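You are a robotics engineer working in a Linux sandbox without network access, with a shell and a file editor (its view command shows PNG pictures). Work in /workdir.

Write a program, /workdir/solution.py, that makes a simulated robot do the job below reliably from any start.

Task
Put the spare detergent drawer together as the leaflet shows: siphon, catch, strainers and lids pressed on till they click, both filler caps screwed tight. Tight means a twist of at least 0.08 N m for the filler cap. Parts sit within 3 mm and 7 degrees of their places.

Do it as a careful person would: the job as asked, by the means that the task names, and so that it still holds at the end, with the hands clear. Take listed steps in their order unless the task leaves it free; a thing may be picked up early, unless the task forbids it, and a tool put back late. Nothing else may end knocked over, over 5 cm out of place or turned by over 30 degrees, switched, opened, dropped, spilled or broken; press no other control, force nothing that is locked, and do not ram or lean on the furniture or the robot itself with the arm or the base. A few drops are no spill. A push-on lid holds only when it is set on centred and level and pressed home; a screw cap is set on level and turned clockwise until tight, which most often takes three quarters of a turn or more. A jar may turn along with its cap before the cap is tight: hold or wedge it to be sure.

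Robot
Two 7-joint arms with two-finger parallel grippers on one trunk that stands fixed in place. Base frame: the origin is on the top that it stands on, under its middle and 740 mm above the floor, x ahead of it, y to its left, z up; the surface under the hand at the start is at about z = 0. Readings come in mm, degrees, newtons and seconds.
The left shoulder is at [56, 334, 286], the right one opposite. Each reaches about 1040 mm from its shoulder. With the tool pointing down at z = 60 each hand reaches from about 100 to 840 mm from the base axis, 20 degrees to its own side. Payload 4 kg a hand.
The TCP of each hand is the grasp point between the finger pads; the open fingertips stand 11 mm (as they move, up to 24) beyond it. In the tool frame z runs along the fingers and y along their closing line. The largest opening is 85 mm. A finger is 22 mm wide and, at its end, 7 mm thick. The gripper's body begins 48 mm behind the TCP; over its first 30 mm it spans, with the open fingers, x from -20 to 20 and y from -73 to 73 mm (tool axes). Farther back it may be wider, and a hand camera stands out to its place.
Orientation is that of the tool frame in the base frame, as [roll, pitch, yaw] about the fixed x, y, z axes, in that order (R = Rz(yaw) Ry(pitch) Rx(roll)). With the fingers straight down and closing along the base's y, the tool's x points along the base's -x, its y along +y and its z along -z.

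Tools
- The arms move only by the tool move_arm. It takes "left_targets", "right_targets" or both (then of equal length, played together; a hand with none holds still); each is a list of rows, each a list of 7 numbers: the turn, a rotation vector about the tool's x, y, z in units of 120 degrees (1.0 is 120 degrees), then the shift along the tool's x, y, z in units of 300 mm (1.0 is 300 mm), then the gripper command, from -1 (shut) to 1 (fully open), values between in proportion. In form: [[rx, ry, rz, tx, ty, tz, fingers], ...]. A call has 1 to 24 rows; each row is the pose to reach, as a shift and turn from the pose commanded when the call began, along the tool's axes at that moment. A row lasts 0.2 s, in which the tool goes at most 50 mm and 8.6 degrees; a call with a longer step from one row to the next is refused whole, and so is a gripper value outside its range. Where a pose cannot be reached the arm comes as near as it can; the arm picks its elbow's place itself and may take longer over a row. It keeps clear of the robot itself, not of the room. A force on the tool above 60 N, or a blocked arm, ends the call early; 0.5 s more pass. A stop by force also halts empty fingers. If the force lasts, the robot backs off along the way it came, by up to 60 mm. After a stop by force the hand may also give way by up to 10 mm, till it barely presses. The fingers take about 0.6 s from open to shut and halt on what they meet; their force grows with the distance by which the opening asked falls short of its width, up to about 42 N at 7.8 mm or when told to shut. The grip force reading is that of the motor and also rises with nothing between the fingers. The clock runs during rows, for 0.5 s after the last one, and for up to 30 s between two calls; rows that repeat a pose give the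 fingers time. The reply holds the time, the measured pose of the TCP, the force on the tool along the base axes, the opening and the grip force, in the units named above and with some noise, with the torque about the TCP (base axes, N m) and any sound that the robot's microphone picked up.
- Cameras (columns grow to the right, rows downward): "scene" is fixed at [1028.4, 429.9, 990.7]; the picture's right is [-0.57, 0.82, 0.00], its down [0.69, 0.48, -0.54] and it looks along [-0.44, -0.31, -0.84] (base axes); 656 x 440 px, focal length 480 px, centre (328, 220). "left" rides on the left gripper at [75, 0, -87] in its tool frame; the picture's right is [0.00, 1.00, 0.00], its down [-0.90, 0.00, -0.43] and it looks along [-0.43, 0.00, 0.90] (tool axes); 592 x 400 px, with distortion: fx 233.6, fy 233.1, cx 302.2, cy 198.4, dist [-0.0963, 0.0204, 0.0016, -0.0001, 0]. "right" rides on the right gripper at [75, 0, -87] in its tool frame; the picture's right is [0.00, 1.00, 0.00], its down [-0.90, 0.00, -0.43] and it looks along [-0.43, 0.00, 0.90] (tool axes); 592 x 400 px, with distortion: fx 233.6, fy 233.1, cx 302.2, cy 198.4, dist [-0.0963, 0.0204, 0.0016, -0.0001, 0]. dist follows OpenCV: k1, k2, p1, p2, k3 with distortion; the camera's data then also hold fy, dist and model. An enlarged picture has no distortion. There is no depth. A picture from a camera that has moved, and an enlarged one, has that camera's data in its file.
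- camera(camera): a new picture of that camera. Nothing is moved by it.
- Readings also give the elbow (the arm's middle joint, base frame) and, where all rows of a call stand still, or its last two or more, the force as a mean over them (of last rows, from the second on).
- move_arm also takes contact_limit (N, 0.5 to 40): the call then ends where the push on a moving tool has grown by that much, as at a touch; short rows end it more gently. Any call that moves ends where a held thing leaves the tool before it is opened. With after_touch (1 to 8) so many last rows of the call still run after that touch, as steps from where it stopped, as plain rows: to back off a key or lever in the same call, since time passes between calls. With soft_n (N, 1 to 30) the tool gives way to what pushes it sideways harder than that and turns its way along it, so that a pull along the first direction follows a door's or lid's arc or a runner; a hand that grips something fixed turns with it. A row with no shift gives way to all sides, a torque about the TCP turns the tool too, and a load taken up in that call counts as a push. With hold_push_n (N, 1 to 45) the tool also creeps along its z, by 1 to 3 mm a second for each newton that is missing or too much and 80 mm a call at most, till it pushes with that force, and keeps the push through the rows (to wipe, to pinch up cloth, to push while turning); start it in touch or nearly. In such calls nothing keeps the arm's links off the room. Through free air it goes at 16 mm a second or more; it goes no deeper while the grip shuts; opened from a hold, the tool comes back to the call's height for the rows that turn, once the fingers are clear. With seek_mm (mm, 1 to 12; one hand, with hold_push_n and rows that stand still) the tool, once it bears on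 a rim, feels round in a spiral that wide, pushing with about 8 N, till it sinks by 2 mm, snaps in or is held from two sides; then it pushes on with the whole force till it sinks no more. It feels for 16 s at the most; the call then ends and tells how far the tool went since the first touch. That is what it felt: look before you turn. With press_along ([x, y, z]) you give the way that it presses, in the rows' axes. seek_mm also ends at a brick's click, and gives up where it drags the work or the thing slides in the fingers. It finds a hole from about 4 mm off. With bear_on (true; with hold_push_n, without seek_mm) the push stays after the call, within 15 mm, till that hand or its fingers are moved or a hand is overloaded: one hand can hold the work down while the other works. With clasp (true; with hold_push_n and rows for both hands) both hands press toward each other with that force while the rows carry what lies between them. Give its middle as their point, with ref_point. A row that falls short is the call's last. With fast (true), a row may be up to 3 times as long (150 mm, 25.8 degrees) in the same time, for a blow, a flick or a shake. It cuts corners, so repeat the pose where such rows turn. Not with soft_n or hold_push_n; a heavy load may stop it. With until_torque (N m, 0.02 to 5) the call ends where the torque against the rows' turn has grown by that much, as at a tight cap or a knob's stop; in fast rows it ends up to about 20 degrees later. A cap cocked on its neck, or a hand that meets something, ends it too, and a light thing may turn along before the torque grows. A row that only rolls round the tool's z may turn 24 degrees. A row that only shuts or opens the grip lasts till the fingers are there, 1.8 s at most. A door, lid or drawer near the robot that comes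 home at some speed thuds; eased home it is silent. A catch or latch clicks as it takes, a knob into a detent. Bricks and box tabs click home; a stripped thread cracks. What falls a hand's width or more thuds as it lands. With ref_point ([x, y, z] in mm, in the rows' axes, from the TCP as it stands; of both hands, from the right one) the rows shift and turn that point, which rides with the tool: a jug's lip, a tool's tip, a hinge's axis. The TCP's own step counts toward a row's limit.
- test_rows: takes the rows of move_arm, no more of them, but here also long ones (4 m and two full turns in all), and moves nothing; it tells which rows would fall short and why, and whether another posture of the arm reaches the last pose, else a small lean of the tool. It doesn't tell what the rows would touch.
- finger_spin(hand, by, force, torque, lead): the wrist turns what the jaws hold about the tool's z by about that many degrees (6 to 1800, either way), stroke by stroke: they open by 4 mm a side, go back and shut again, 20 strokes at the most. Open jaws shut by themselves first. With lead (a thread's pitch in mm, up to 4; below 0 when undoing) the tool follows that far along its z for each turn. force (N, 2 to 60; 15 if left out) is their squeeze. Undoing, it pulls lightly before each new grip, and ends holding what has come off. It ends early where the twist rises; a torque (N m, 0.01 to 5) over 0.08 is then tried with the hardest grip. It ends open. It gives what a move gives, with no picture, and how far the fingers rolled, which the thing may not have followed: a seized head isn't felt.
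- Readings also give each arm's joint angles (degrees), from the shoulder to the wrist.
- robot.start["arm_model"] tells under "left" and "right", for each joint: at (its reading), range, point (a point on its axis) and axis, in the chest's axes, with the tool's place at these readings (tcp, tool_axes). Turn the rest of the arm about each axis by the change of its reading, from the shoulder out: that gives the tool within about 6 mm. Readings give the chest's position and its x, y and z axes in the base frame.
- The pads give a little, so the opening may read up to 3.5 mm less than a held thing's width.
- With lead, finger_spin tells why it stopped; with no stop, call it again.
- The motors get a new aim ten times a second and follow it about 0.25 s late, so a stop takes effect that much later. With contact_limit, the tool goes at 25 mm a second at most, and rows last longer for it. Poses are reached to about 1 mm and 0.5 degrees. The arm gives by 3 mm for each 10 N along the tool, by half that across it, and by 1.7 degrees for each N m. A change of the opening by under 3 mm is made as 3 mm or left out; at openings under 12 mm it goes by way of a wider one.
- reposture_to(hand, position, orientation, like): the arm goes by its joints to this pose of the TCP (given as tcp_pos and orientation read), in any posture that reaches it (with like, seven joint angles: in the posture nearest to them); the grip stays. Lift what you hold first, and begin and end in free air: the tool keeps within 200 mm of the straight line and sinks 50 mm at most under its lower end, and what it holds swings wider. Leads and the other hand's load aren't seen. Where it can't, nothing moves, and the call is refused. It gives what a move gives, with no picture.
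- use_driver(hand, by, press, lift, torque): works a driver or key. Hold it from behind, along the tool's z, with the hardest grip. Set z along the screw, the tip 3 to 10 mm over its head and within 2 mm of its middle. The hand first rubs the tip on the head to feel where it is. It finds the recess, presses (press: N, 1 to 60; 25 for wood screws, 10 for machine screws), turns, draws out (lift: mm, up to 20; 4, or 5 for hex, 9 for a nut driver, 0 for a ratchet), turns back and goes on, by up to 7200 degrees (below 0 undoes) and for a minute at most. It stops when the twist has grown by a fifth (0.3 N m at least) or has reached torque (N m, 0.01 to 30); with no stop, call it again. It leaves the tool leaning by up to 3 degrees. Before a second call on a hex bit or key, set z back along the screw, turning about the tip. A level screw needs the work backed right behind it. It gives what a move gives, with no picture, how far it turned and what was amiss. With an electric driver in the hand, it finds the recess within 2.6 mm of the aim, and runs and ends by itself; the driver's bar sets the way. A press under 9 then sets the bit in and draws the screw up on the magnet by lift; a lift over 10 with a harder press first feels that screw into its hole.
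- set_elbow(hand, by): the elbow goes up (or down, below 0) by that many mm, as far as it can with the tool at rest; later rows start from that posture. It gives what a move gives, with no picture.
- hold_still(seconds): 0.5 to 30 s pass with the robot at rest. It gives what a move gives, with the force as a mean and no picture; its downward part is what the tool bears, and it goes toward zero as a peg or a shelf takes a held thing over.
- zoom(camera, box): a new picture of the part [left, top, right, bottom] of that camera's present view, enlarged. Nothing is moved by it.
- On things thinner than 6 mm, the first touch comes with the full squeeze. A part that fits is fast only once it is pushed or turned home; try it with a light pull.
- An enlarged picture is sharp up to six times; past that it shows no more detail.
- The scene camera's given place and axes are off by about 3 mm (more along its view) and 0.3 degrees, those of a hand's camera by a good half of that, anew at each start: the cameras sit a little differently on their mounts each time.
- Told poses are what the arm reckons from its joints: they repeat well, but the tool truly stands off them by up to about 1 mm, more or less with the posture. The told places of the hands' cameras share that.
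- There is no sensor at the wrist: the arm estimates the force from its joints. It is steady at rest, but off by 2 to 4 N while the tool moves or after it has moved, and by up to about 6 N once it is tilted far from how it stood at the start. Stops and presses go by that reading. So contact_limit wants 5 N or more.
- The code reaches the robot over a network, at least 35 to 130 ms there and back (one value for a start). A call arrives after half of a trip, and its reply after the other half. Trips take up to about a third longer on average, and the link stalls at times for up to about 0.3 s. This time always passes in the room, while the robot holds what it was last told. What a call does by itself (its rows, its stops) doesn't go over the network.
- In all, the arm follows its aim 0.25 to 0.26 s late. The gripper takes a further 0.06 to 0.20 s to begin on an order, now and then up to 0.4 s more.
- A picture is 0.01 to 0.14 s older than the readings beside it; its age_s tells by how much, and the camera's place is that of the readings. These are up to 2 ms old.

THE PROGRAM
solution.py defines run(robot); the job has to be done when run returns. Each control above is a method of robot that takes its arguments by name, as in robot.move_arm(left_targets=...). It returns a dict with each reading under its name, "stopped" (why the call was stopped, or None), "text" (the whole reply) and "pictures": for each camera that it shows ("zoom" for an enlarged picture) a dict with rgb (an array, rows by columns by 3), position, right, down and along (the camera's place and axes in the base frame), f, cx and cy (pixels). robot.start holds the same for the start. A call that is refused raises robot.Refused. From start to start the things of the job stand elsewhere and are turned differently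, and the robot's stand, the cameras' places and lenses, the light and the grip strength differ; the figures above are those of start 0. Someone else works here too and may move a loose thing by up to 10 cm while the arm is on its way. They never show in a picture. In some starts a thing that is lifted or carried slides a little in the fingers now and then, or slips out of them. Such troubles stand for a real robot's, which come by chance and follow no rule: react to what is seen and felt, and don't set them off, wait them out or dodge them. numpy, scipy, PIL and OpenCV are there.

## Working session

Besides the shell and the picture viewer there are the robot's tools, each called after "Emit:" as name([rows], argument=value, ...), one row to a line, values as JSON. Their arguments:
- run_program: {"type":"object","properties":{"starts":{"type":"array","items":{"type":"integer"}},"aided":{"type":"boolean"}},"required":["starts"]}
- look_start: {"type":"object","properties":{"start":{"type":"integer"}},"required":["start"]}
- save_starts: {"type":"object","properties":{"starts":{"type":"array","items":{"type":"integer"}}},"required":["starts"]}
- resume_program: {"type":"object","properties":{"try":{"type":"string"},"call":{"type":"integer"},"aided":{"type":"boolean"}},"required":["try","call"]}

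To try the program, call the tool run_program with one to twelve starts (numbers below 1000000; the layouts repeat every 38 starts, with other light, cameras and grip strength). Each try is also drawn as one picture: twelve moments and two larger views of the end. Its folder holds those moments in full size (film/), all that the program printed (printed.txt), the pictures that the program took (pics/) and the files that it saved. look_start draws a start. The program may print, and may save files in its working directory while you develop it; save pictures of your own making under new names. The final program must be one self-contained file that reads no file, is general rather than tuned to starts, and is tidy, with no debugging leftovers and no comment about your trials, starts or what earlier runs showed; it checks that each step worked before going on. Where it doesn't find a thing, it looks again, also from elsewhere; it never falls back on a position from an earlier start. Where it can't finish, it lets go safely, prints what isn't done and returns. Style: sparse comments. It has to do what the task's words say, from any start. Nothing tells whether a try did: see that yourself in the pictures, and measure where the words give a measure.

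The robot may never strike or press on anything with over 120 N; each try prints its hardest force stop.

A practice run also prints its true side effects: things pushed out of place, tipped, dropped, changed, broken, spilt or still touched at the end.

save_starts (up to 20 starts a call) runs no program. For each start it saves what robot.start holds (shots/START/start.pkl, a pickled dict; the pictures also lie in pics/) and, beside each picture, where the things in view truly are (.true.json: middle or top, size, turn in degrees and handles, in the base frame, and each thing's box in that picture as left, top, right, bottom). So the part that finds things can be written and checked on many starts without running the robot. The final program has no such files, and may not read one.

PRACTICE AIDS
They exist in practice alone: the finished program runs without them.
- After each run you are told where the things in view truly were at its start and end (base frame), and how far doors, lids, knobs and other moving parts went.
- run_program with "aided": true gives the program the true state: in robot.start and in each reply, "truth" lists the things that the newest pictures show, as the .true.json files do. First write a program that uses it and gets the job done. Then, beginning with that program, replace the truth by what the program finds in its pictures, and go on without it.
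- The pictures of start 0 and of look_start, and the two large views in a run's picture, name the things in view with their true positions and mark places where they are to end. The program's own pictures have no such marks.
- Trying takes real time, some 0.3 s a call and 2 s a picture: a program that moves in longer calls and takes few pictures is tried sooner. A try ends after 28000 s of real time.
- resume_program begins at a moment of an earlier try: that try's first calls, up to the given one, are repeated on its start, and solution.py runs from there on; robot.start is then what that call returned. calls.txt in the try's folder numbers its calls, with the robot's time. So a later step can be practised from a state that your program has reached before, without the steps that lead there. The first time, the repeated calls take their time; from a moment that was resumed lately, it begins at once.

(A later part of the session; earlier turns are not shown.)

Emit:
run_program(starts=[14,20,3], aided=true)

```text
start 14: the program ran to its end; ended at 701 s after 628 calls; force stops 0; side effects: none; picture: runs/078_start14/film.png
truly, at the start (base frame, mm): detergent drawer tray middle [312.0, -32.0, 23.0], turned -91.0 degrees; powder flap middle [86.0, -34.0, 32.0], turned -174.0 degrees; drawer front middle [506.0, -402.0, 37.0], turned 82.0 degrees; detergent tank middle [320.0, 111.0, 30.0], turned -88.0 degrees; softener tank middle [225.0, -184.0, 30.0], turned 110.0 degrees; siphon cap middle [388.0, -185.0, 11.0], turned 144.0 degrees; release catch middle [259.0, 295.0, 9.0], turned 153.0 degrees; strainer middle [311.0, 375.0, 9.0], turned -78.0 degrees; detergent tank lid middle [276.0, 222.0, 11.0], turned -84.0 degrees; filler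 cap middle [590.0, 253.0, 8.0], turned 180.0 degrees; strainer middle [383.0, -253.0, 9.0], turned 93.0 degrees; softener tank lid middle [278.0, -330.0, 11.0], turned -107.0 degrees; filler cap middle [405.0, -456.0, 8.0], turned 69.0 degrees; catch block middle [428.0, 280.0, 9.0], turned -90.0 degrees; leaflet middle [567.0, -63.0, 133.0], turned -92.0 degrees; dish brush middle [648.0, 480.0, 20.0], turned -82.0 degrees
truly, at the end (base frame, mm): detergent drawer tray middle [312.0, -32.0, 23.0], turned -92.0 degrees; powder flap middle [310.0, -32.0, 36.0], turned -92.0 degrees; drawer front middle [506.0, -402.0, 37.0], turned 82.0 degrees; detergent tank middle [323.0, 25.0, 34.0], turned -92.0 degrees; softener tank middle [293.0, -87.0, 34.0], turned 88.0 degrees; siphon cap middle [390.0, -90.0, 36.0], turned -165.0 degrees; strainer middle [323.0, 25.0, 32.0], turned -2.0 degrees; detergent tank lid middle [276.0, 222.0, 11.0], turned -84.0 degrees; filler cap middle [590.0, 253.0, 8.0], turned 180.0 degrees; strainer middle [293.0, -87.0, 32.0], turned -77.0 degrees; softener tank lid middle [278.0, -330.0, 11.0], turned -107.0 degrees; filler cap middle [405.0, -456.0, 8.0], turned 69.0 degrees; leaflet middle [567.0, -63.0, 133.0], turned -92.0 degrees; catch block middle [428.0, 280.0, 9.0], turned -90.0 degrees
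OK

start 20: the program ran to its end; ended at 1081 s after 865 calls; force stops 0; side effects: dose tank1 is still touched; picture: runs/078_start20/film.png
truly, at the start (base frame, mm): detergent drawer tray middle [375.0, 23.0, 23.0], turned -88.0 degrees; powder flap middle [475.0, 204.0, 32.0], turned -118.0 degrees; drawer front middle [428.0, -191.0, 37.0], turned -89.0 degrees; detergent tank middle [127.0, 12.0, 30.0], turned 27.0 degrees; softener tank middle [177.0, -219.0, 30.0], turned 7.0 degrees; siphon cap middle [290.0, -106.0, 11.0], turned 26.0 degrees; release catch middle [514.0, 304.0, 9.0], turned 74.0 degrees; strainer middle [216.0, 283.0, 9.0], turned 6.0 degrees; detergent tank lid middle [299.0, 188.0, 11.0], turned -105.0 degrees; filler cap middle [329.0, 413.0, 8.0], turned -171.0 degrees; strainer middle [418.0, -333.0, 9.0], turned 32.0 degrees; softener tank lid middle [297.0, -256.0, 11.0], turned 171.0 degrees; filler cap middle [381.0, -433.0, 8.0], turned 52.0 degrees; catch block middle [428.0, 330.0, 9.0], turned -90.0 degrees; dish brush middle [648.0, 530.0, 20.0], turned -82.0 degrees; leaflet middle [651.0, -3.0, 133.0], turned -96.0 degrees
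truly, at the end (base frame, mm): detergent drawer tray middle [378.0, 20.0, 23.0], turned -89.0 degrees; powder flap middle [120.0, 160.0, 32.0], turned -1.0 degrees; drawer front middle [428.0, -191.0, 37.0], turned -89.0 degrees; detergent tank middle [160.0, 40.0, 30.0], turned 60.0 degrees; siphon cap middle [459.0, -34.0, 36.0], turned -57.0 degrees; release catch middle [475.0, 22.0, 45.0], turned 92.0 degrees; strainer middle [160.0, 40.0, 28.0], turned 150.0 degrees; detergent tank lid middle [299.0, 188.0, 11.0], turned -105.0 degrees; filler cap middle [329.0, 413.0, 8.0], turned -171.0 degrees; strainer middle [360.0, -37.0, 28.0], turned 106.0 degrees; softener tank lid middle [297.0, -256.0, 11.0], turned 171.0 degrees; filler cap middle [381.0, -433.0, 8.0], turned 52.0 degrees; leaflet middle [651.0, -3.0, 133.0], turned -96.0 degrees; catch block middle [428.0, 330.0, 9.0], turned -90.0 degrees
FAIL

start 3: the program ran to its end; ended at 1102 s after 950 calls; force stops 0; side effects: dose tank1 is still touched; picture: runs/078_start3/film.png
truly, at the start (base frame, mm): detergent drawer tray middle [299.0, 71.0, 23.0], turned -91.0 degrees; powder flap middle [273.0, 439.0, 32.0], turned -28.0 degrees; drawer front middle [443.0, -126.0, 37.0], turned -91.0 degrees; detergent tank middle [325.0, 245.0, 30.0], turned -114.0 degrees; softener tank middle [356.0, -163.0, 30.0], turned 17.0 degrees; siphon cap middle [224.0, -89.0, 11.0], turned -156.0 degrees; release catch middle [493.0, 320.0, 9.0], turned -21.0 degrees; strainer middle [288.0, 365.0, 9.0], turned -110.0 degrees; detergent tank lid middle [128.0, 144.0, 11.0], turned 167.0 degrees; filler cap middle [485.0, 220.0, 8.0], turned -94.0 degrees; softener tank lid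 middle [382.0, -373.0, 11.0], turned 166.0 degrees; filler cap middle [231.0, -216.0, 8.0], turned -36.0 degrees; leaflet middle [650.0, 45.0, 133.0], turned -90.0 degrees; catch block middle [428.0, 380.0, 9.0], turned -90.0 degrees; dish brush middle [648.0, 580.0, 20.0], turned -82.0 degrees
truly, at the end (base frame, mm): detergent drawer tray middle [303.0, 71.0, 23.0], turned -91.0 degrees; powder flap middle [220.0, -60.0, 32.0], turned -120.0 degrees; drawer front middle [443.0, -126.0, 37.0], turned -91.0 degrees; detergent tank middle [120.0, -140.0, 30.0], turned -120.0 degrees; softener tank middle [309.0, 267.0, 175.0], turned 40.0 degrees; siphon cap middle [382.0, 13.0, 36.0], turned 29.0 degrees; release catch middle [400.0, 69.0, 45.0], turned 90.0 degrees; strainer middle [120.0, -140.0, 28.0], turned 150.0 degrees; detergent tank lid middle [128.0, 144.0, 11.0], turned 167.0 degrees; filler cap middle [485.0, 220.0, 8.0], turned -94.0 degrees; softener tank lid middle [382.0, -373.0, 11.0], turned 166.0 degrees; catch block middle [428.0, 380.0, 9.0], turned -90.0 degrees; leaflet middle [650.0, 45.0, 133.0], turned -90.0 degrees
FAIL
```

```bash
cd /workdir; for s in 14 20 3; do ./st 078_start$s; awk '/BIAS/{if(n!="")printf "%s ",n; n=0} /cont=6 /{n++} END{print n}' runs/078_start$s/log.txt; done
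```

```text
; 43 insert flap; 84 TROUBLE reposture_to was refused: it found no way there; nothing move; 105 insert release catch; 207 DROP siphon cap [120. 100. 30.]; 207 TROUBLE does not click; 217 ! siphon cap is no longer where it was; 271 insert siphon cap; 308 insert detergent tank; 345 insert softener tank; 404 insert strainer of the detergent tank; 492 DROP strainer of the softener tank [ 120. -140. 24.]; 492 TROUBLE does not click; 505 ! strainer of the softener tank is no longer where it was; 677 insert strainer of the softener tank
1 6 1 1 4
; 39 insert flap; 99 insert release catch; 188 DROP siphon cap [180. 120. 30.]; 188 TROUBLE does not click; 198 ! siphon cap is no longer where it was; 242 insert siphon cap; 282 insert detergent tank; 323 insert softener tank; 384 insert strainer of the detergent tank; 465 DROP strainer of the softener tank [ 120. -140. 24.]; 465 TROUBLE does not click; 474 ! strainer of the softener tank is no longer where it was; 542 get_out strainer of the softener tank tray; 542 put_aside flap; 590 put_aside detergent tank; 619 put_aside softener tank; 659 ! left hand did not arrive:  force on the tool changed by as much as x13; 806 get_out strainer of the softener tank tray; 806 pour tray x2; 861 !re is no place to look from; 861 put_aside tray; 1030 insert strainer of the softener tank; 1078 ! strainer of the softener tank does not click; 0 AttributeError: 'Thing' object has no attribute 'opening'
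2 2 1 1 9
; 48 insert flap; 112 insert release catch; 187 DROP siphon cap [ 220. -100. 30.]; 187 TROUBLE does not click; 196 ! siphon cap is no longer where it was; 227 insert siphon cap; 272 insert detergent tank; 300 insert softener tank; 366 insert strainer of the detergent tank; 448 DROP strainer of the softener tank [ 240. -100. 24.]; 448 TROUBLE does not click; 461 ! strainer of the softener tank is no longer where it was; 516 get_out strainer of the softener tank tray; 516 put_aside flap; 563 put_aside detergent tank; 594 put_aside softener tank; 625 pour tray; 648 ! tray has slipped from the left hand; 653 pour tray x2; 889 TROUBLE not found: strainer of the softener tank; 889 put_aside tray; 916 get_out strainer of the softener tank softener tank; 916 pour softener tank x2; 0  if _T[0]>_MAXT: raise KeyError('time'); 0 KeyError: 'time'
4 2 2 1 7
```

```bash
cd /workdir && f(){ awk -v a=$2 -v b=$3 '$1+0>=a && $1+0<=b' runs/$1/log.txt | sed 's/  */ /g; s/ of the [a-z]* tank//' | cut -c1-150 | head -${4:-30}; echo; }; f 078_start3 461 517; f 078_start20 474 543; f 078_start20 619 690 45; f 078_start14 505 680 40 | grep -v make_way
```

```text
 461.5 fit98 low s=0.16 w=0.00 d=[ 4. 0.8 -0. ]
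 461.5 TROUBLE the strainer is no longer where it was
 461.5 #398 recover strainer
 462.5 #399 search
 462.5 #399 make_way left
 467.9 scan right strainer of:0.37
 480.6 scan right strainer of:0.27
 493.5 scan right strainer of:0.30
 505.6 scan right strainer of:0.37
 516.8 scan right strainer of:+0.29 d=[-0. 0.7 -0.4] a=5
 516.8 #482 get_out strainer tray
 516.8 #482 put_aside powder flap
 516.8 #482 take powder flap cost 16 left
 516.8 #482 make_way right

 474.4 fit102 low s=0.13 w=0.00 d=[ 1.1 3.8 -0. ]
 474.4 TROUBLE the strainer is no longer where it was
 474.4 #402 recover strainer
 475.3 #403 search
 481.2 scan left
 481.2 #423 make_way left
 497.3 scan right
 510.6 scan right
 521.9 scan left
 530.0 scan right strainer of:0.35
 542.0 scan right strainer of:+0.31 d=[-0.5 -0.5 -0. ] a=0
 542.0 #507 get_out strainer tray
 542.0 #507 put_aside powder flap
 542.0 #507 take powder flap cost 16 right

 619.6 #540 put_aside softener tank
 619.6 #540 take softener tank cost 18 left
 632.6 fit110 low s=0.84 w=0.84 d=[ 0.3 -3.3 -0.1]
 638.2 fit111 low s=0.85 w=0.85 d=[ 0.3 -3.3 -0.1]
 643.6 fit112 has_stayed tray s=0.67 n=1.45 d=[0.3 -4.9 -0.1] r=[-0. 0.1 -0.1]
 643.6 fit113 check_load softener tank s=0.79 n=0.46 d=[-0.4 0.4 -0.1] r=[-0.2 -0. 0.3]
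 643.6 fit114 check_load softener tank s=0.79 n=0.47 d=[-0.4 0.3 -0.4] r=[-0.5 -0.1 0.3]
 643.6 #555 set_down softener tank cost 15 left
 643.6 #555 make_way right
 659.6 #560 cont=18 off [ 97.2 -221.2 43.9] F [-0.7 0.7 -0.1] M [-0.18, -0.18, -0.02] o 49.9
 659.6 TROUBLE the left hand did not arrive: stopped in row 4 (left hand): the force on the tool changed by as much as was asked; the commanded pose n
 659.6 #560 recover softener tank
 662.0 #562 set_down softener tank cost 16 left
 673.1 #564 cont=18 off [ 96.1 -221. 44. ] F [-0.4 1.2 1.9] M [-0.08, -0.02, -0.09] o 49.9
 673.1 TROUBLE the left hand did not arrive: stopped in row 4 (left hand): the force on the tool changed by as much as was asked; the commanded pose n
 673.1 #564 recover softener tank
 675.5 #566 set_down softener tank cost 16 left
 683.7 #568 cont=18 off [ 96.5 -221.8 43.8] F [-0.3 0.9 1.6] M [-0.1, -0.15, -0.1] o 49.9
 683.7 TROUBLE the left hand did not arrive: stopped in row 4 (left hand): the force on the tool changed by as much as was asked; the commanded pose n
 683.7 #568 recover softener tank
 686.0 #570 set_down softener tank cost 17 left

 505.1 fit104 low s=0.23 w=0.00 d=[ 4.2 1. -0. ]
 505.1 TROUBLE the strainer is no longer where it was
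 505.1 #424 recover strainer
 506.0 #425 search
 508.8 scan right
 524.9 scan left strainer of:0.25
 541.2 scan right
 553.2 scan right
 566.1 scan right
 579.1 scan right
 592.9 scan right
 606.7 scan right
 615.1 scan left
 629.6 scan right strainer of:0.26
 640.8 scan left strainer of:+0.20 d=[ 0.5 0.7 -0. ] a=0
 640.8 LIES strainer of [ 122.1 -139.9 24. ] tilt 0 TRUE ([120.0, -140.0, 24.0], 0, [0.0, 48.0])
 640.8 #583 take strainer cost 4 left
 659.5 scan left strainer of:+0.23 d=[-0.3 -0.5 0. ] a=0
 672.0 fit105 low s=0.59 w=0.26 d=[0.2 0. 0. ]
 677.5 fit106 check_load strainer of th s=0.59 n=0.85 d=[-1.3 1. 0. ] r=[-0.1 -0. 0. ]
 677.5 fit107 check_load strainer of th s=0.60 n=0.85 d=[-1.5 1.1 0.5] r=[-0.1 -0.2 0. ]
 677.5 #608 insert strainer
```

```bash
cd /workdir && export OPENBLAS_NUM_THREADS=1; cat src/g_search.py; cat > /tmp/t.py <<'E'
exec(open('/workdir/dev/replay.py').read())
ims=[]
for R,n in(('runs/078_start3',482),('runs/078_start20',507)):
    job=state(R+f'/state{n:04d}.pkl'); p=job.parts[6]
    print(apply(inverse(job.tray.T),p.middle),(inverse(job.tray.T)@p.T)[:3,2],p.trust)
    for g in groups(R,400,n)[-2:]:
        h=job.hands[1]; vs=rig(job,R,g,h); v=h.look(around(p.shape,p.T,10))
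        ims+= [cv2.resize(_draw(vs[0],[(p.shape,p.T)]),(592,400)),cv2.resize(_draw(v,[(p.shape,p.T)],job.room.screens([p])),(592,400))]
sheet(ims,4,.6)
E
python3 /tmp/t.py
```

```text
# ---------------------------------------------------------------- spotting things by their colour

SIGHT = 750.0  # mm within which a hand's camera is trusted to find a part


def table_grid(step, x=(-160, 1100), y=(-1100, 1100)):
    return np.stack(np.meshgrid(np.arange(*x, step), np.arange(*y, step), 0.0), -1).reshape(-1, 3)


def table_balance(view):
    """The gains that make the table grey 100; it is colder than the pale things on it."""
    spots = table_grid(10, (100, 560), (-450, 450))
    colours = view.colours(view.project(spots[view.sees(spots)]), 1.5)
    a, b = chroma(colours)
    plain = np.hypot(a - np.median(a), b - np.median(b)) < 0.2
    low, high = np.percentile((a - b)[plain], (10, 45))
    return 100 / np.median(colours[plain & (a - b >= low) & (a - b <= high)], 0)


def probes(shape, eye, depth, count=28):
    """Pairs of points just inside and just outside a shape's outline."""
    at, _, out, length, rim = shape.edges_from(eye)
    pairs = at[:, None] + out[:, None] * [[-depth], [depth]]
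    covered = shape.hides(eye, (2 * pairs - eye).reshape(-1, 3), slack=0).reshape(-1, 2)
    run = np.cumsum(length * (rim & covered[:, 0] & ~covered[:, 1]) + 1e-9)
    return pairs[np.searchsorted(run, (np.arange(count) + 0.5) / count * run[-1])]


def probe_depth(kind):
    return max(3.0, kind.shape.reach / 14)


@functools.cache
def probe_table(kind, way):
    """The probes of a thing that lies in one of its ways, for all slopes and bearings of the line of sight."""
    rest, shape = kind.ways[way], kind.coloured
    eyes = [[shape.middle + 700 * rest[:3, :3].T @ turn(Z, bearing) @ turn(Y, slope) @ Z
             for bearing in range(10, 370, 20)] for slope in range(7, 75, 15)]
    return apply(rest, [[probes(shape, eye, probe_depth(kind)) for eye in row] for row in eyes]).astype(np.float32)


def sample(image, pixels):
    flat = np.asarray(pixels, np.float32).reshape(-1, 2)
    rows = np.resize(flat, (len(flat) // 1000 + 1, 1000, 2))
    values = cv2.remap(image, rows, None, cv2.INTER_LINEAR, borderValue=np.nan)
    return values.ravel()[:len(flat)].reshape(pixels.shape[:-1])


def clearness(likeness, needed):
    """How evenly the pairs of probes have the colour inside and not outside; hidden probes are NaN."""
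    worth = np.clip(3 * (likeness[..., 0] - likeness[..., 1]), 0, 1)
    count = np.isfinite(worth).sum(-1)
    mean, square = (np.nansum(worth ** k, -1) / np.maximum(count, 1) for k in (1, 2))
    return (mean - 0.5 * np.sqrt(np.maximum(square - mean ** 2, 0))) * np.clip(count / needed, 0, 1) ** 1.5


def uncovered(view, others):
    """The pixels that show the table or things not yet known."""
    pixels = np.stack(np.meshgrid(*(np.arange(1, n, 3) for n in view.size)), -1)
    seen = view.sees(view.on_level(pixels.reshape(-1, 2), 2), others).reshape(pixels.shape[:2])
    seen = cv2.resize(seen.astype(np.uint8), view.size, interpolation=cv2.INTER_NEAREST)
    return cv2.erode(seen, np.ones((3, 3))) > 0


def colour_map(kind, view, mask, shaded):
    """How much each pixel has a kind's colour, and the same averaged over the kind's size."""
    size = kind.shape.reach * view.f / view.eye[2]
    likeness = kind.tint(cv2.GaussianBlur(view.rgb, (0, 0), 0.22 * probe_depth(kind)))
    if kind.tint is white:
        levels = np.clip(np.where(mask, likeness, 0) * 100 + 100, 0, 255).astype(np.uint8)
        ground = cv2.medianBlur(levels, 2 * min(int(1.5 * size), 100) + 1).astype(np.float32)
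        if shaded:  # it may lie in a shadow that is not much wider than itself
            width = int(1.5 * np.median(kind.shape.high - kind.shape.low) * size / kind.shape.reach)
            ground = np.minimum(ground, cv2.morphologyEx(levels, cv2.MORPH_OPEN, np.ones((width, width))) + 8.0)
        likeness -= ground / 100 - 1
    likeness = np.clip(likeness, 0, 1)
    return np.where(mask, likeness, np.nan), cv2.GaussianBlur(np.minimum(likeness, 0.4) * mask, (0, 0), 0.4 * size)


def sightings(kind, views, masks, ways=1, most=8, level=0.0, shaded=False):
    """Poses on a level at which the views show a kind's colour in its outline, the clearest first."""
    depth, reach = probe_depth(kind), kind.shape.reach
    maps = [colour_map(kind, view, mask, shaded) for view, mask in zip(views, masks)]
    spots = table_grid(1.3 * depth) + level * Z
    spots = spots[np.min([np.linalg.norm(spots - view.eye, axis=1) for view in views], 0) < SIGHT + reach]
    if not len(spots):
        return []
    middles = spots + apply(kind.rests[0], kind.shape.middle)
    mass = np.nansum([sample(blobs, view.project(middles)) for view, (_, blobs) in zip(views, maps)], 0)
    spots = spots[np.argsort(-mass)[:np.clip((mass > 0.04).sum(), 1, 5000)]].astype(np.float32)
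    found = []
    for way, rest in enumerate(kind.ways[:ways]):
        period = 360 / kind.turns if abs(rest[2, 2]) > 0.99 else 360
        yaws = np.linspace(0, period, 1 if period < 20 else int(period * reach / (80 * depth)), endpoint=False)
        sights = [unit(view.eye - spots - apply(rest, kind.shape.middle)) for view in views]
        scores = []
        for yaw in yaws:
            samples = []
            for view, sight, (likeness, _) in zip(views, sights, maps):
                slope = np.minimum(np.degrees(np.arccos(sight[:, 2])) // 15, 4).astype(int)
                bearing = ((np.degrees(np.arctan2(sight[:, 1], sight[:, 0])) - yaw) // 20 % 18).astype(int)
                pairs = probe_table(kind, way)[slope, bearing].reshape(len(spots), -1, 3) @ turn(Z, -yaw)
                samples.append(sample(likeness, view.project(pairs + spots[:, None])))
            scores.append(clearness(np.concatenate(samples, 1).reshape(len(spots), -1, 2), 10 + 10 * len(views)))
        scores = np.array(scores)
        for _ in range(most):
            k, i = np.unravel_index(scores.argmax(), scores.shape)
            if scores[k, i] < 0.2:
                break
            found.append((scores[k, i], pose(turn(Z, yaws[k]), spots[i]) @ rest))
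            alike = np.abs((yaws - yaws[k] + period / 2) % period - period / 2) < 45
            close = np.linalg.norm(spots - spots[i], axis=1) < reach
            scores[close & (alike[:, None] | (scores < 0.6 * scores[k, i]))] = 0
    return [T for _, T in sorted(found, key=lambda pair: -pair[0])[:most]]


def stands_out(kind, T, views, others, vessel=None):
    """How clearly the views show a kind's colour within its outline at a pose; a vessel round it tints its edges."""
    samples, depth = [], probe_depth(kind) * (2.2 if vessel else 0.7)
    beside = [(shape, at) for shape, at in others if not vessel or shape is not vessel.shape]
    for view in views:
        pairs = apply(T, probes(kind.coloured, apply(inverse(T), view.eye), depth, 40))
        pixels = view.project(pairs)
        seen = view.sees(pairs[:, 0], others) & view.sees(view.on_level(pixels[:, 1], pairs[:, 1, 2].min() - 1), beside)
        samples.append(np.where(seen[:, None], kind.tint(view.colours(pixels, 1.5)), np.nan))
    return clearness(np.concatenate(samples), 10 + 12 * len(views))


def hollowness(kind, T, view, others, least_facing):
    """How much darker a view shows a thing's mouth than its rim; NaN where it does not show them."""
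    pairs, facing = apply(T, kind.mouth), np.sign(kind.mouth[0, 0, 2] - 1) * T[:3, 2]
    pairs = pairs[view.sees(pairs[:, 0], others) & view.sees(pairs[:, 1], others)
                  & (unit(view.eye - pairs[:, 1]) @ facing > least_facing)]
    if len(pairs) < 12:
        return np.nan
    levels = np.log(view.colours(view.project(pairs), 1).sum(-1) + 20)
    return np.median(levels[:, 0] - levels[:, 1:].min(1))
[60.4 88.2 11. ] [-1.  -0.   0.2] 0.6655094991325234
[61.2 91.5 12.7] [-1.  0.  0.] 0.6690606006572235
```

View /tmp/m.png

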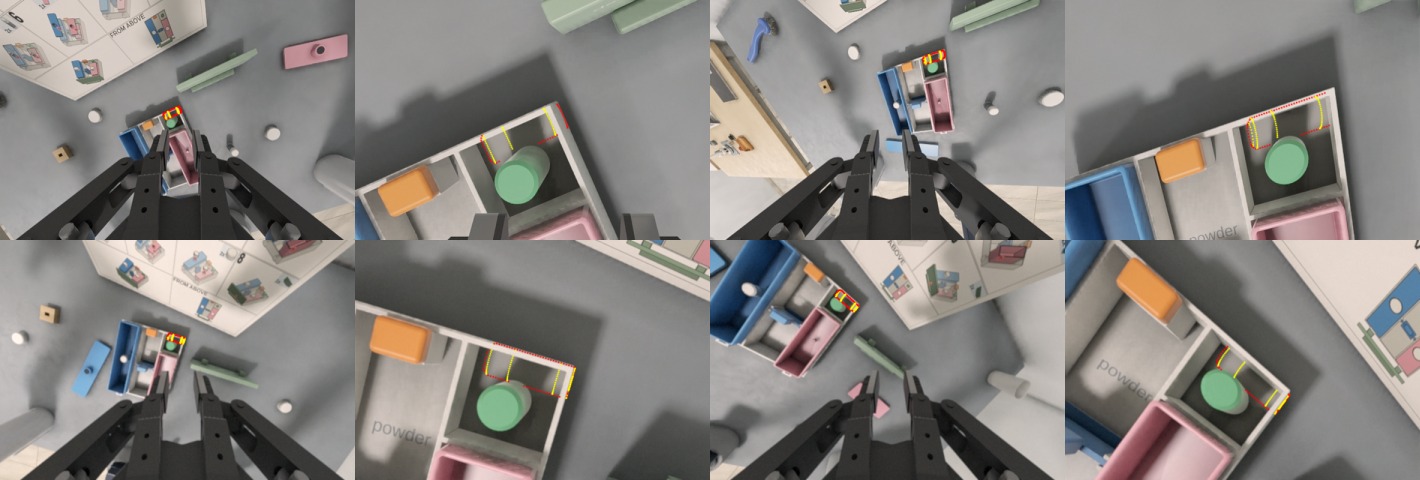

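```bash
cd /workdir && head -c 2500 dev/cases.py; echo; echo ------; head -c 2500 dev/rescore.py; echo; ls /tmp/*.pkl; grep -l "LIES \(strainer\|filler\)" runs/*/log.txt | wc -l; sed -n '/^def tray_kind/,/^def tray_fit/p' src/b_parts.py; sed -n '/^class View/,/^def /p' src/c_vision.py
```

```text
# collect scans of tumbled parts from aided stress runs
import glob,re,pickle,sys,os
out=[]
for r in sorted(sum((glob.glob(f'/workdir/runs/{a}*') for a in sys.argv[1:]),[])):
    calls=[(int(l.split()[0]),float(l.split()[1]),l.split()[3]) for l in open(r+'/calls.txt') if l.strip() and l.split()[0].isdigit()]
    truth=pickle.load(open(r+'/truth.pkl','rb')); last=None; part=None; dropped=False; k=0
    for l in open(r+'/log.txt'):
        if m:=re.search(r'DROP (.*) from',l): part=m[1]; k=0
        if m:=re.search(r' #(\d+) (take|search|recover|insert|hand_over|set_down|withdraw) ?(.*?)( cost.*)?$',l):
            last=int(m[1]),m[2]
            if m[2]=='take' and m[3]!=part: part=None
        if part and (m:=re.match(r' *([\d.]+) +(scan (left|right)|fit\d+ low)',l)) and k<6:
            t=float(m[1]); i=max(i for i,c in enumerate(calls) if c[1]<=t+0.05 and c[2]!='zoom'); z=[]
            while i+1<len(calls) and calls[i+1][2]=='zoom': i+=1; z.append(calls[i][0])
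            if m[3]: hand=m[3]; k+=1
            if z and any(n in truth for n in z): out.append(dict(run=r,state=last[0],step=last[1] if m[3] else 'low',hand=hand,part=part,zooms=z,truth=[truth.get(n,[]) for n in z]))
pickle.dump(out,open('/tmp/cases.pkl','wb')); print(len(out))

------
import pickle,sys,numpy as np,collections
C=pickle.load(open('/tmp/cases.pkl','rb')); R=pickle.load(open(sys.argv[1],'rb')); S=collections.defaultdict(lambda:np.zeros(5,int))
for r in R:
    c=C[r[0]]
    if isinstance(r[1],str): print(r); continue
    name=c['part'].split(' of ')[0].replace('detergent ','').replace('softener ','')
    if r[1] is None: k=3
    else:
        e=np.linalg.norm(r[1]); a=abs(r[2]-r[3])
        if name in('lid',): a=min(a,abs(180-r[2]-r[3])) if 0 else a
        k=0 if e<3.5 and a<4 else 1 if e<8 and a<15 else 2
    S[name][k]+=1
    if len(sys.argv)>2 and k>=int(sys.argv[2]) and (len(sys.argv)<4 or name in sys.argv[3:]): print(r[0],c['run'][-3:],c['step'][:1],name[:7],'LOST' if k==3 else (np.round(r[1]).astype(int).tolist(),round(r[2]),float(round(r[4],2))),r[3],end=' | ')
print()
for n,s in S.items(): print(f'{n:14s} good {s[0]} rough {s[1]} wrong {s[2]} lost {s[3]}')
print('all',sum(S.values())[:4],'time %.1f'%np.mean([r[-1] for r in R if not isinstance(r[1],str)]))

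/tmp/cases.pkl
/tmp/e0.pkl
/tmp/e1.pkl
/tmp/epi.pkl
/tmp/flip0.pkl
/tmp/flip1.pkl
/tmp/r0.pkl
/tmp/r1.pkl
/tmp/slide.pkl
48
def tray_kind():
    solids = [block(170, 200, (0, 3.8))] + tray_fittings().solids
    for s in (1, -1):
        solids += [block((85 * s, 82 * s), 200, (0, 45)), block(170, (100 * s, 97 * s), (0, 45)),
                   block((27.5 * s, 30.5 * s), 198, (1, 45))]
        solids += [block((23.6 * s, 29 * s), y, (1, 43)) for y in ((-15.4, -12.6), (-7.4, -4.6))]
    partitions = [(((27.5 * s, 30.5 * s)[::s], 150, (10, 45)), X, Z, (26, 33), (-30, 30)) for s in (1, -1)]
    return Kind(Shape(solids, tray_fittings().marks), cream, zones=partitions, is_vessel=True)


def flap_kind():
    shape = Shape([block(38, 22, (0, 4), 1), block(54, 4, (0.5, 40), 0.5), block(24, 12, (40, 64), 1.5)], step=2)
    faces, sides = (22, 12, (41, 63)), (24, 10, (41, 63))
    return Kind(shape, blue, 2, (-Z, (0, -12, 1)), [
        (faces, Y, Z, (44,)), (sides, X, Z, (44,), (0,), 0.3), (sides, X, Y, (-4.5,), (0,), 0.5),
        ((20, 10, (0, 64)), Z, Y, (-1,), (0,), AWKWARD, 30), ((36, 22, (0, 4)), Y, -Z, (-12,), (0,), AWKWARD, 45),
        (faces, Y, X, (-2,), (0,), AWKWARD, 15)], propped=(-X, Z))


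def catch_kind():
    shape = Shape([block(26, 18, (0, 16), 3), peg(12, 8, 1, -16)], step=1.5)
    long_way, short_way, stem = (26, 12, (3, 13)), (20, 18, (3, 13)), (12, 8, (-15, -3))
    return Kind(shape, orange, 2, (-Y, -X, Z, (0, -3, -1), (-2, 0, -1)), [
        (long_way, X, Z, (1.8,)), (short_way, Y, Z, (1.8,), (0,), 0.3),
        (long_way, X, Y, (-7.5,)), ((8, 8, (-16, 16)), Z, Y, (-7.5,), (0,), 2),
        (short_way, Y, X, (-9,)), (long_way, X, -Z, (-14,)),
        (stem, X, Y, (-7.5,), (4.5,), 0.5, 30), (stem, Y, X, (-9,), (-4.5,), 1, 0), (stem, X, -Z, (3,), (0,), 0, 0),
        (long_way, X, Y, (0,), (0,), AWKWARD, 15), (short_way, Y, X, (2,), (0,), AWKWARD, 15),
        (stem, X, Y, (-1.5,), (4.5,), AWKWARD, 15)])


def tube_kind(diameter, length, tint, bands=()):
    profile = [(diameter, 0), (diameter, length - 2), (diameter - 4, length)]
    marks = [(circle(diameter, z), None) for z in bands] + [(circle(diameter / 2 - 0.7, 0), -Z)]
    ends = None
    if bands:
        ends = Shape([lathe([profile[0], (diameter, bands[0])]), lathe([(diameter, bands[1])] + profile[1:])])
    line, table = (diameter, 0, (0, length - 2)), 1.5 - diameter / 2
    zones = [(line, X, Z, (length - 17, length - 23), (0,), 0, 30), (line, X, -Z, (-17,), (0,), 0, 30),
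             (line, X, Y, (table,), (8 - length / 2, 0, length / 2 - 9)),
             ((12, 12, (0, length)), Z, Y, (table,), (0,), 2),
             (line, X, Y, (-3,), (12 - length / 2, 0, length / 2 - 12), AWKWARD, 15),
             ((12, 12, (0, length)), Z, Y, (-1,), (0,), AWKWARD, 15)]
    mouth = circle(0.75 * diameter, 0), circle(0.2 * diameter, 0)
    return Kind(Shape([lathe(profile)], marks, 1.5), tint, 24, (-Y, -Z, Z), zones, ends, mouth)


def tank_kind(length, tint):
    solids = [block(48, length - 2, (0, 3)), lathe([(8, 2), (8, 15.5), (6, 16.5)])]
    for s in (1, -1):
        solids += [block((25 * s, 22 * s), length - 2, (0, 60), 1.2),
                   block(48, (s * length / 2, s * (length / 2 - 3)), (0, 60), 1.2)]
    sides, places = (50, 110, (0, 60)), (0, -length / 5, length / 5)
    zones = [(sides, X, Z, (44,), places, 0, 45), (sides, X, -Z, (-18,), places, 0, 30),
             (((22, 25), 110, (0, 60)), Z, X, (8,), places, 1, 30)]
    along = np.linspace(-0.45, 0.45, 20) * length
    mouth = [[(s * x, y, 60) for s in (1, -1) for y in along] for x in (23.2, 14, 19.5)]
    return Kind(Shape(solids), tint, 2, (-Z, -X, Z), zones, mouth=mouth, is_vessel=True)


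def lid_kind(length, tint):
    plug = np.vstack([oblong(43, length - 7, 7), oblong(43, length - 7, 2), oblong(39, length - 7, 0)])
    top = np.vstack([oblong(48.4 - a, length - 1.6 - b, z) for a, b in ((0, 6), (2, 2), (6, 0)) for z in (7.3, 9.7)])
    shape = Shape([Solid(top, 0.8), Solid(plug), lathe([(24, 8), (24, 21.3), (22, 22.5)])], [(circle(18, 22.5), Z)])
    neck, plate, places = (0, 24, (11, 21)), (50, 130, (7, 10)), (0, -45, 45)
    zones = [(neck, Y, Z, (12,), (0,), 0, 45), (neck, Y, Z, (12,), (0,), 0.7, 45, (45, 90, 135)),
             (plate, X, Z, (1.5,), places, 3), (plate, X, -Z, (-15,), places, 1, 30),
             (((8, 21), 130, (0, 10.5)), Z, X, (10,), places[1:], 5, 30)]
    return Kind(shape, tint, 2, (-Z, Z, (-6, 0, 7)), zones, mouth=(circle(20.5, 22.5), circle(9, 22.5)), waist=8.5)


def cap_kind():
    shape = Shape([lathe([(34, 0), (34, 12.8), (31.4, 16)])], [(circle(24.3, 0), -Z)], 2)
    line = (35, 0, (0, 14))
    zones = [(line, X, Z, (1.8,)), (line, X, -Z, (-14.2,)), (line, X, Y, (-9,)),
             (line, X, Z, (7,), (0,), AWKWARD, 15), (line, X, -Z, (-8,), (0,), AWKWARD, 15)]
    return Kind(shape, white, 24, (-Z, Z, -Y), zones, mouth=(circle(29, 0), circle(20, 0)))


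def front_kind():
    solids = [block(180, (-12, 0), (0, 74), 2), block(112, (-26, -9), (0, 12), 2)]
    for x in (55, -55):
        solids += [block((x - 8, x + 8), (-2, 14), (39, 46), 0.8), peg(8, 8, 41, 18.3, (x, 9.3))]
    edges = (120, (-10, -2), (0, 74))
    return Kind(Shape(solids), pale_green, 1, (-Z, (0, -62, 14), (0, 22, -1)), [
        ((130, (-12, 0), (20, 72)), Y, Z, (48,), (0, -30, 30)),
        (edges, Z, Y, (-11, -7), (0, -28, 28), 2, 30), (edges, Z, -Y, (-4,), (0, -28, 28), 2, 30)])


def leaflet_kind():
    lean = turn(X, 63.1)
    panel = Solid(block(420, 297, 2).points @ lean.T + (0, -29.3, 133), axes=lean)
    prop = Solid([(x, y, z) for x in (-205, 205) for y, z in ((-94, 0), (96, 0), (-26, 130))], axes=lean)
    return Kind(Shape([panel, prop], step=8), paper, coloured=Shape([panel], step=8))


def block_kind():
    return Kind(Shape([block(40, 40, (0, 18))], step=2), tan, 4)


LIKELY, SURE = 0.2, 0.4  # the worth of a sighting that counts, and of those that settle where a thing is


class Thing:
    """A thing in the room. Its pose is kept relative to what bears it: a hand, another thing or the table.

    A part goes entry mm deep into its seat on its parent, and finds the way in from play mm aside.
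    One that hangs down outside the drawer is lowered berth mm away from it.
    """

    def __init__(self, name, kind, parent=None, seat=(0, 0, 0), entry=0.0, play=(0, 0), joint='loose', berth=0.0):
        self.name, self.kind, self.shape, self.berth = name, kind, kind.shape, berth
        self.parent, self.seat, self.entry, self.play, self.joint = parent, pose(p=seat), entry, play, joint
        self.is_pourable = kind.is_small and joint != 'screw'  # the tanks stay in once their lids are on
        self.base = self.local = self.gripped = self.sure = self.last_seen = self.stood = self.content = None
        self.fast, self.tumbled, self.mishaps = False, False, 0
        self.worth = self.trust = 0.0  # how well the last view showed it, and all views since it last moved
        self.glimpses = []  # views of it since it last moved, each with the place where it was seen
        self.looks, self.hideouts = 0, []  # since it fell: how often it was looked for, and what it may lie in

    @property
    def T(self):
        return self.local if self.base is None else self.base.T @ self.local

    @property
    def known(self):
        return self.local is not None and (not isinstance(self.base, Thing) or self.base.known)

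    @property
    def carried(self):
        return self.base.carried if isinstance(self.base, Thing) else self.base is not None

    @property
    def middle(self):
        return apply(self.T, self.shape.middle)

    @property
    def home(self):
        """Where the thing belongs in the finished drawer."""
        return self.T if self.parent is None else self.parent.home @ self.seat

    @property
    def offset(self):
        """Where the part's foot is, seen from its seat."""
        return (inverse(self.home) @ self.T)[:3, 3]

    def distance(self, point):
        """How far a point lies from the thing, seen from above."""
        local = apply(inverse(self.T), point)
        return np.linalg.norm((local - np.clip(local, self.shape.low, self.shape.high))[:2])

    def encloses(self, point):
        local = apply(inverse(self.T), point)
        return (self.shape.low < local).all() and (local < self.shape.high).all()

    def put(self, T, base=None):
        self.base, self.local = base, T if base is None else inverse(base.T) @ T
        if base is None and not self.tumbled:
            self.stood = T

    def forget(self):
        if self.known and (self.trust > SURE or self.last_seen is None):
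            self.last_seen = self.middle
        self.base = self.local = None
        self.fast, self.trust = False, 0.0


def the_things():
    """The leaflet, the tray, the wooden block and the parts in the leaflet's order."""
    tray, strainer, cap = Thing('tray', tray_kind()), tube_kind(18, 48, white, (8, 34)), cap_kind()
    sides = (('detergent', 192, blue, (-56.25, 0, 3.8)), ('softener', 140, pink, (56.25, -26.25, 3.8)))
    tanks = [Thing(f'{name} tank', tank_kind(length, tint), tray, seat, 41.2, (0.7, 0.7))
             for name, length, tint, seat in sides]
    lids = [Thing(f'{name} lid', lid_kind(length, tint), tank, (0, 0, 53.5), 6.5, (1.2, 0.5), 'click')
            for (name, length, tint, _), tank in zip(sides, tanks)]
    return Thing('leaflet', leaflet_kind()), tray, Thing('block', block_kind()), [
        Thing('powder flap', flap_kind(), tray, (0, -10, 3.8), 41.2, (0.5, 0.6)),
        Thing('release catch', catch_kind(), tray, (0, 89, 45), 16, (0.9, 0.8), 'click'),
        Thing('siphon cap', tube_kind(22, 60, green), tray, (56.25, 72.25, 6.2), 31.8, (1.2, 1.2), 'click'),
        *tanks,
        *(Thing(f'strainer of the {tank.name}', strainer, tank, (0, 0, 4.4), 12.1, (1.0, 1.0), 'click')
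          for tank in tanks),
        *lids,
        *(Thing(f'filler cap of the {lid.name}', cap, lid, (0, 0, 12.6), 9.9, (0.9, 0.9), 'screw') for lid in lids),
        Thing('drawer front', front_kind(), tray, (0, -117.4, 1), 20.7, (1.0, 0.8), berth=4)]
class View:
    """An undistorted picture with its camera's pose."""

    def __init__(self, picture, mount=np.eye(4), blockers=(), balance=(1, 1, 1)):
        axes = np.array([picture['right'], picture['down'], picture['along']], float).T
        self.told = pose(Rotation.from_matrix(axes).as_matrix(), picture['position'])
        self.T = self.told @ mount
        self.f, self.centre = picture['f'], np.array([picture['cx'], picture['cy']]) - 0.5
        self.rgb = np.asarray(picture['rgb'], np.float32) * np.float32(balance)
        self.size = np.array(self.rgb.shape[1::-1])
        self.blockers = list(blockers)
        self.blurs = {}

    @property
    def eye(self):
        return self.T[:3, 3]

    def project(self, points):
        q = (points - self.eye) @ self.T[:3, :3]
        return self.centre + self.f * q[..., :2] / np.maximum(q[..., 2:], 1e-3)

    def rays(self, pixels):
        q = (np.asarray(pixels, float) - self.centre) / self.f
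        return unit(np.concatenate([q, np.ones(q.shape[:-1] + (1,))], -1) @ self.T[:3, :3].T)

    def on_level(self, pixels, z):
        rays = self.rays(pixels)
        return self.eye + rays * ((z - self.eye[2]) / np.minimum(rays[..., 2], -1e-3))[..., None]

    def inside(self, pixels, border=2):
        return ((pixels > border) & (pixels < self.size - 1 - border)).all(-1)

    def sees(self, points, others=()):
        seen = self.inside(self.project(points))
        for shape, T in self.blockers + list(others):
            back = inverse(T)
            eye, local = apply(back, self.eye), apply(back, points)
            ray = local - eye
            t = np.clip(ray @ (shape.middle - eye) / (ray * ray).sum(1), 0, 1)
            near = seen & (np.linalg.norm(eye + t[:, None] * ray - shape.middle, axis=1) < shape.reach)
            if near.any():
                seen[near] = ~shape.hides(eye, local[near])
        return seen

    def colours(self, pixels, blur=0.8):
        blur = round(blur * 2) / 2 or 0.5
        if blur not in self.blurs:
            self.blurs[blur] = cv2.GaussianBlur(self.rgb, (0, 0), blur)
        flat = np.asarray(pixels, np.float32).reshape(len(pixels), -1, 2)
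        found = cv2.remap(self.blurs[blur], flat, None, cv2.INTER_LINEAR, borderMode=cv2.BORDER_REPLICATE)
        return found.reshape(np.shape(pixels)[:-1] + (3,))


def edge_peaks(view, pixels, normals, reach, tint, outline):
```

```bash
cd /workdir && cat dev/rescan.py; ls runs/*/truth.pkl | cut -d/ -f2 | cut -d_ -f1 | uniq -c | tr '\n' ' '; python3 -c "
import pickle,collections
C=pickle.load(open('/tmp/cases.pkl','rb')); print(collections.Counter((c['run'].split('/')[-1][:3],c['part'][:8]) for c in C))"; grep -c "DROP \(strainer\|filler\).* from" runs/*/log.txt | grep -v ":0" | cut -d/ -f2,3 | sed 's/\/log.txt//' | tr '\n' ' '
```

```text
exec(open('/workdir/dev/off.py').read())
fit=_fit; Sight.scan=_scan; Sight.identify=_ident
CASES=pickle.load(open('/tmp/cases.pkl','rb'))
def setup(c):
    job=state(f"{c['run']}/state{c['state']:04d}.pkl"); hand=job.hands[c['hand']=='right']; part=[p for p in job.parts if p.name==c['part']][0]
    views=[View(pic(c['run'],n),hand.mount,balance=hand.balance) for n in c['zooms']]
    hand.T=views[0].told@inverse(CAMERA); op=hand.opening
    if c['step']!='search':
        op=int(np.min(np.unique(part.kind.grasps.widths))+8)
    for v in views: v.blockers=[(finger_shape(int(op)),hand.T)]
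    def look(points=None):
        if points is None: return views[0]
        ok=[v for v in views if v.inside(v.project(points.mean(0)[None]),40).all()] or views[:1]
        return max(ok,key=lambda v:(v.inside(v.project(points),-15).sum(),-np.linalg.norm(v.project(points.mean(0))-v.size/2)/50+v.f/100))
    hand.look=look; part.tumbled=True
    key=part.name.split(' of ')[0].replace(' lid',' tank lid'); T=[t for tt in c['truth'] for t in tt if t['name']==key]
    others=[p.middle for p in job.parts if p.kind is part.kind and p is not part and p.known]
    T=[t for t in T if all(np.linalg.norm(np.array(t['centre'])-o)>9 for o in others)]
    return job,hand,part,views,(T[0] if T else None)
def tilt_of(T): return np.degrees(np.arccos(np.clip(T[2,2],-1,1)))
def one(i):
    c=CASES[i]; job,hand,part,views,t=setup(c); t0=time.process_time()
    if t is None or c['step']=='low' or views[0].f>300: return None
    if c['step']=='search' and part.known and part.trust>0.4: part.forget()
    try: job.scan(hand,views[0],[part])
    except Exception as e: return (i,'ERR',repr(e))
    if not part.known: return (i,None,None,t['tilt'],0,time.process_time()-t0)
    tt=t['tilt']; mine=tilt_of(part.T)
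    if 'lid' in part.name and 'cap' not in part.name and 'strainer' not in part.name or 'tank' in part.name and 'strainer' not in part.name: pass
    return (i,part.middle-t['centre'],mine,tt,part.trust,time.process_time()-t0)
if __name__=='__main__':
    from multiprocessing import Pool
    ids=[i for i,c in enumerate(CASES) if len(sys.argv)<3 or str(i) in sys.argv[2:] or c["part"].startswith(tuple(sys.argv[2:]))]
    with Pool(2) as P: R=[r for r in P.map(one,ids,4) if r]
    pickle.dump(R,open(sys.argv[1],'wb'))
     12 037      12 039       3 046       1 047       1 048       8 049       1 051       8 053       8 054       1 059       1 060       1 061       6 064       4 065       3 066       4 070       6 071       6 072       6 073       1 075       1 076       3 078 Counter({('037', 'filler c'): 103, ('037', 'detergen'): 100, ('037', 'strainer'): 79, ('037', 'softener'): 77, ('037', 'siphon c'): 51, ('037', 'powder f'): 46, ('037', 'release '): 41, ('037', 'drawer f'): 38})
037_start157:2 037_start158:4 037_start162:4 037_start164:4 037_start168:2 037_start169:3 037_start170:4 037_start172:3 037_start173:4 037_start175:3 037_start178:3 039_start179:4 039_start181:4 039_start184:2 039_start187:4 039_start188:4 039_start189:4 039_start195:4 039_start196:4 039_start206:4 039_start213:4 049_start13:4 049_start25:2 049_start29:2 053_start1:2 053_start13:3 053_start17:3 053_start29:2 053_start5:3 053_start9:4 054_start11:2 054_start15:2 054_start19:2 054_start23:2 054_start27:2 054_start3:2 054_start31:2 054_start7:2 
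```

```bash
cd /workdir && export OPENBLAS_NUM_THREADS=1; cp /tmp/cases.pkl /tmp/cases_037.pkl; python3 dev/cases.py 037 039 049 053 054 && cat > /tmp/f.py <<'E'
exec(open('/workdir/dev/rescan.py').read().split("if __name__")[0])
exec(open('/workdir/dev/replay.py').read().split('Sight.identify=_ident')[1])
out=[];neg=[]
for c in CASES:
    if not c['part'].startswith(('strainer','filler')) or c['step']=='low': continue
    try: job=state(f"{c['run']}/state{c['state']:04d}.pkl")
    except Exception as e: continue
    part=[p for p in job.parts if p.name==c['part']][0]
    key=part.name.split(' of ')[0]; T=[t for tt in c['truth'] for t in tt if t['name']==key]
    others=[p.middle for p in job.parts if p.kind is part.kind and p is not part and p.known]
    T=[t for t in T if all(np.linalg.norm(np.array(t['centre'])-o)>9 for o in others)]
    if T and job.tray.known and next((v for v in job.vessels() if v.encloses(np.array(T[0]['centre']))),None) is job.tray:
        out.append(c); print(c['run'][-12:],c['zooms'][0],key,apply(inverse(job.tray.T),np.array(T[0]['centre'])),T[0]['tilt'])
for r,a,b in(('078_start3',399,482),('078_start20',403,507),('078_start14',425,583)):
    R='/workdir/runs/'+r; truth=pickle.load(open(R+'/truth.pkl','rb'))
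    L=open(R+'/log.txt').read(); L=L[L.index(f'#{a} search'):]; hands=[l.split()[2] for l in L.splitlines() if ' scan ' in l]
    for g,h in zip(groups(R,a+1,b),hands): out.append(dict(run=R,state=a,step='search',hand=h,part='strainer of the softener tank',zooms=g,truth=[truth.get(n,[]) for n in g]))
pickle.dump(out,open('/tmp/cases.pkl','wb')); print(len(out))
E
python3 dev/build.py; python3 /tmp/f.py
```

```text
1665
/049_start13 854 strainer [ 2.7 43.9 13.4] 90
/049_start13 871 strainer [ 2.7 43.9 13.4] 90
/049_start13 893 strainer [ 2.7 43.9 13.4] 90
/049_start13 914 strainer [ 2.7 43.9 13.4] 90
/049_start13 933 strainer [ 2.3 37.9 13.4] 90
/049_start13 950 strainer [ 2.3 37.9 13.4] 90
/049_start25 884 strainer [-14.2  45.7  12.8] 90
/049_start25 904 strainer [-14.2  45.7  12.8] 90
/049_start25 926 strainer [-13.5  38.7  12.8] 90
/049_start25 947 strainer [-13.5  38.7  12.8] 90
/049_start25 971 strainer [-11.1  35.   12.8] 90
/049_start25 989 strainer [-11.1  35.   12.8] 90
/049_start25 1415 strainer [-12.7 -45.8  12.8] 90
/049_start25 1440 strainer [-12.7 -45.8  12.8] 90
/049_start25 1458 strainer [-12.7 -45.8  12.8] 90
/049_start25 1478 strainer [-12.7 -45.8  12.8] 90
/049_start25 1498 strainer [-12.7 -45.8  12.8] 90
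/049_start25 1518 strainer [-12.7 -45.8  12.8] 90
/053_start13 1810 filler cap [  9.9 -78.   12.1] 180
/053_start13 1821 filler cap [  9.9 -78.   12.1] 180
/053_start13 1834 filler cap [  9.9 -78.   12.1] 180
/053_start13 1848 filler cap [  9.9 -78.   12.1] 180
/053_start13 1862 filler cap [  9.9 -78.   12.1] 180
/053_start13 1878 filler cap [  9.9 -78.   12.1] 180
/053_start17 3532 filler cap [  7.7 -79.9  22.4] 49
/053_start17 3549 filler cap [  7.7 -79.9  22.4] 49
/053_start17 3564 filler cap [  7.7 -79.9  22.4] 49
/053_start17 3580 filler cap [  7.7 -79.9  22.4] 49
/053_start17 3597 filler cap [  7.7 -79.9  22.4] 49
/053_start17 3613 filler cap [  7.7 -79.9  22.4] 49
/053_start29 609 strainer [  4.5 -29.   13.5] 90
/053_start29 628 strainer [  4.5 -29.   13.5] 90
/053_start29 666 strainer [  4.5 -29.   13.5] 90
/053_start29 684 strainer [  4.5 -29.   13.5] 90
/053_start29 703 strainer [  4.5 -29.   13.5] 90
/053_start29 1869 strainer [  4.5 -29.   13.5] 90
/053_start29 1888 strainer [  4.5 -29.   13.5] 90
/053_start29 1906 strainer [  4.5 -29.   13.5] 90
s/053_start5 1761 filler cap [ -0.7 -58.4  12.2] 180
s/053_start5 1774 filler cap [ -0.7 -58.4  12.2] 180
s/053_start5 1790 filler cap [ -0.7 -58.4  12.2] 180
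s/053_start5 1803 filler cap [ -0.7 -58.4  12.2] 180
s/053_start5 1818 filler cap [ -0.7 -58.4  12.2] 180
s/053_start5 1832 filler cap [ -0.7 -58.4  12.2] 180
s/053_start9 977 strainer [ 1.1 41.4 13.8] 90
s/053_start9 996 strainer [ 1.1 41.4 13.8] 90
s/053_start9 1014 strainer [ 1.1 41.4 13.8] 90
s/053_start9 1033 strainer [ 1.1 41.4 13.8] 90
s/053_start9 1051 strainer [ 1.1 41.4 13.8] 90
s/053_start9 1064 strainer [ 1.1 41.4 13.8] 90
s/053_start9 2466 filler cap [-11.3 -79.2  22.1] 46
s/053_start9 2479 filler cap [-11.3 -79.2  22.1] 46
s/053_start9 2495 filler cap [-11.3 -79.2  22.1] 46
s/053_start9 2509 filler cap [-11.3 -79.2  22.1] 46
s/053_start9 2523 filler cap [-11.3 -79.2  22.1] 46
s/053_start9 2539 filler cap [-11.3 -79.2  22.1] 46
/054_start11 618 strainer [-6.8 36.  13. ] 90
/054_start11 642 strainer [-6.8 36.  13. ] 90
/054_start11 664 strainer [-6.8 36.  13. ] 90
/054_start11 677 strainer [-6.8 36.  13. ] 90
/054_start11 695 strainer [-6.8 36.  13. ] 90
/054_start11 718 strainer [-6.8 36.  13. ] 90
/054_start11 1519 filler cap [-0.5 63.9 12.1] 0
/054_start11 1537 filler cap [-0.5 63.9 12.1] 0
/054_start11 1552 filler cap [-0.5 63.9 12.1] 0
/054_start11 1567 filler cap [-0.5 63.9 12.1] 0
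/054_start11 1582 filler cap [-0.5 63.9 12.1] 0
/054_start11 1593 filler cap [-0.5 63.9 12.1] 0
/054_start15 1035 filler cap [ -6.5 -39.8  12.1] 0
/054_start15 1053 filler cap [ -6.5 -39.8  12.1] 0
/054_start15 1071 filler cap [ -6.5 -39.8  12.1] 0
/054_start15 1086 filler cap [ -6.5 -39.8  12.1] 0
/054_start23 1078 filler cap [ 0.4 33.5 12.2] 180
/054_start31 539 strainer [  1.7 -87.7  12.8] 90
/054_start31 560 strainer [  1.7 -87.7  12.8] 90
/054_start31 579 strainer [  1.7 -87.7  12.8] 90
/054_start31 597 strainer [  1.7 -87.7  12.8] 90
/054_start31 615 strainer [  1.7 -87.7  12.8] 90
/054_start31 635 strainer [  1.7 -87.7  12.8] 90
/054_start31 3907 filler cap [  3.2 -51.2  12.2] 180
/054_start31 3918 filler cap [  3.2 -51.2  12.2] 180
/054_start31 3932 filler cap [  3.2 -51.2  12.2] 180
/054_start31 3949 filler cap [  3.2 -51.2  12.2] 180
/054_start31 3965 filler cap [  3.2 -51.2  12.2] 180
/054_start31 3981 filler cap [  3.2 -51.2  12.2] 180
s/054_start7 882 filler cap [ 9.2 28.7 11.9] 180
s/054_start7 895 filler cap [ 9.2 28.7 11.9] 180
s/054_start7 914 filler cap [ 9.2 28.7 11.9] 180
s/054_start7 931 filler cap [ 9.2 28.7 11.9] 180
s/054_start7 941 filler cap [ 9.2 28.7 11.9] 180
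s/054_start7 948 filler cap [ 9.2 28.7 11.9] 180
113
```

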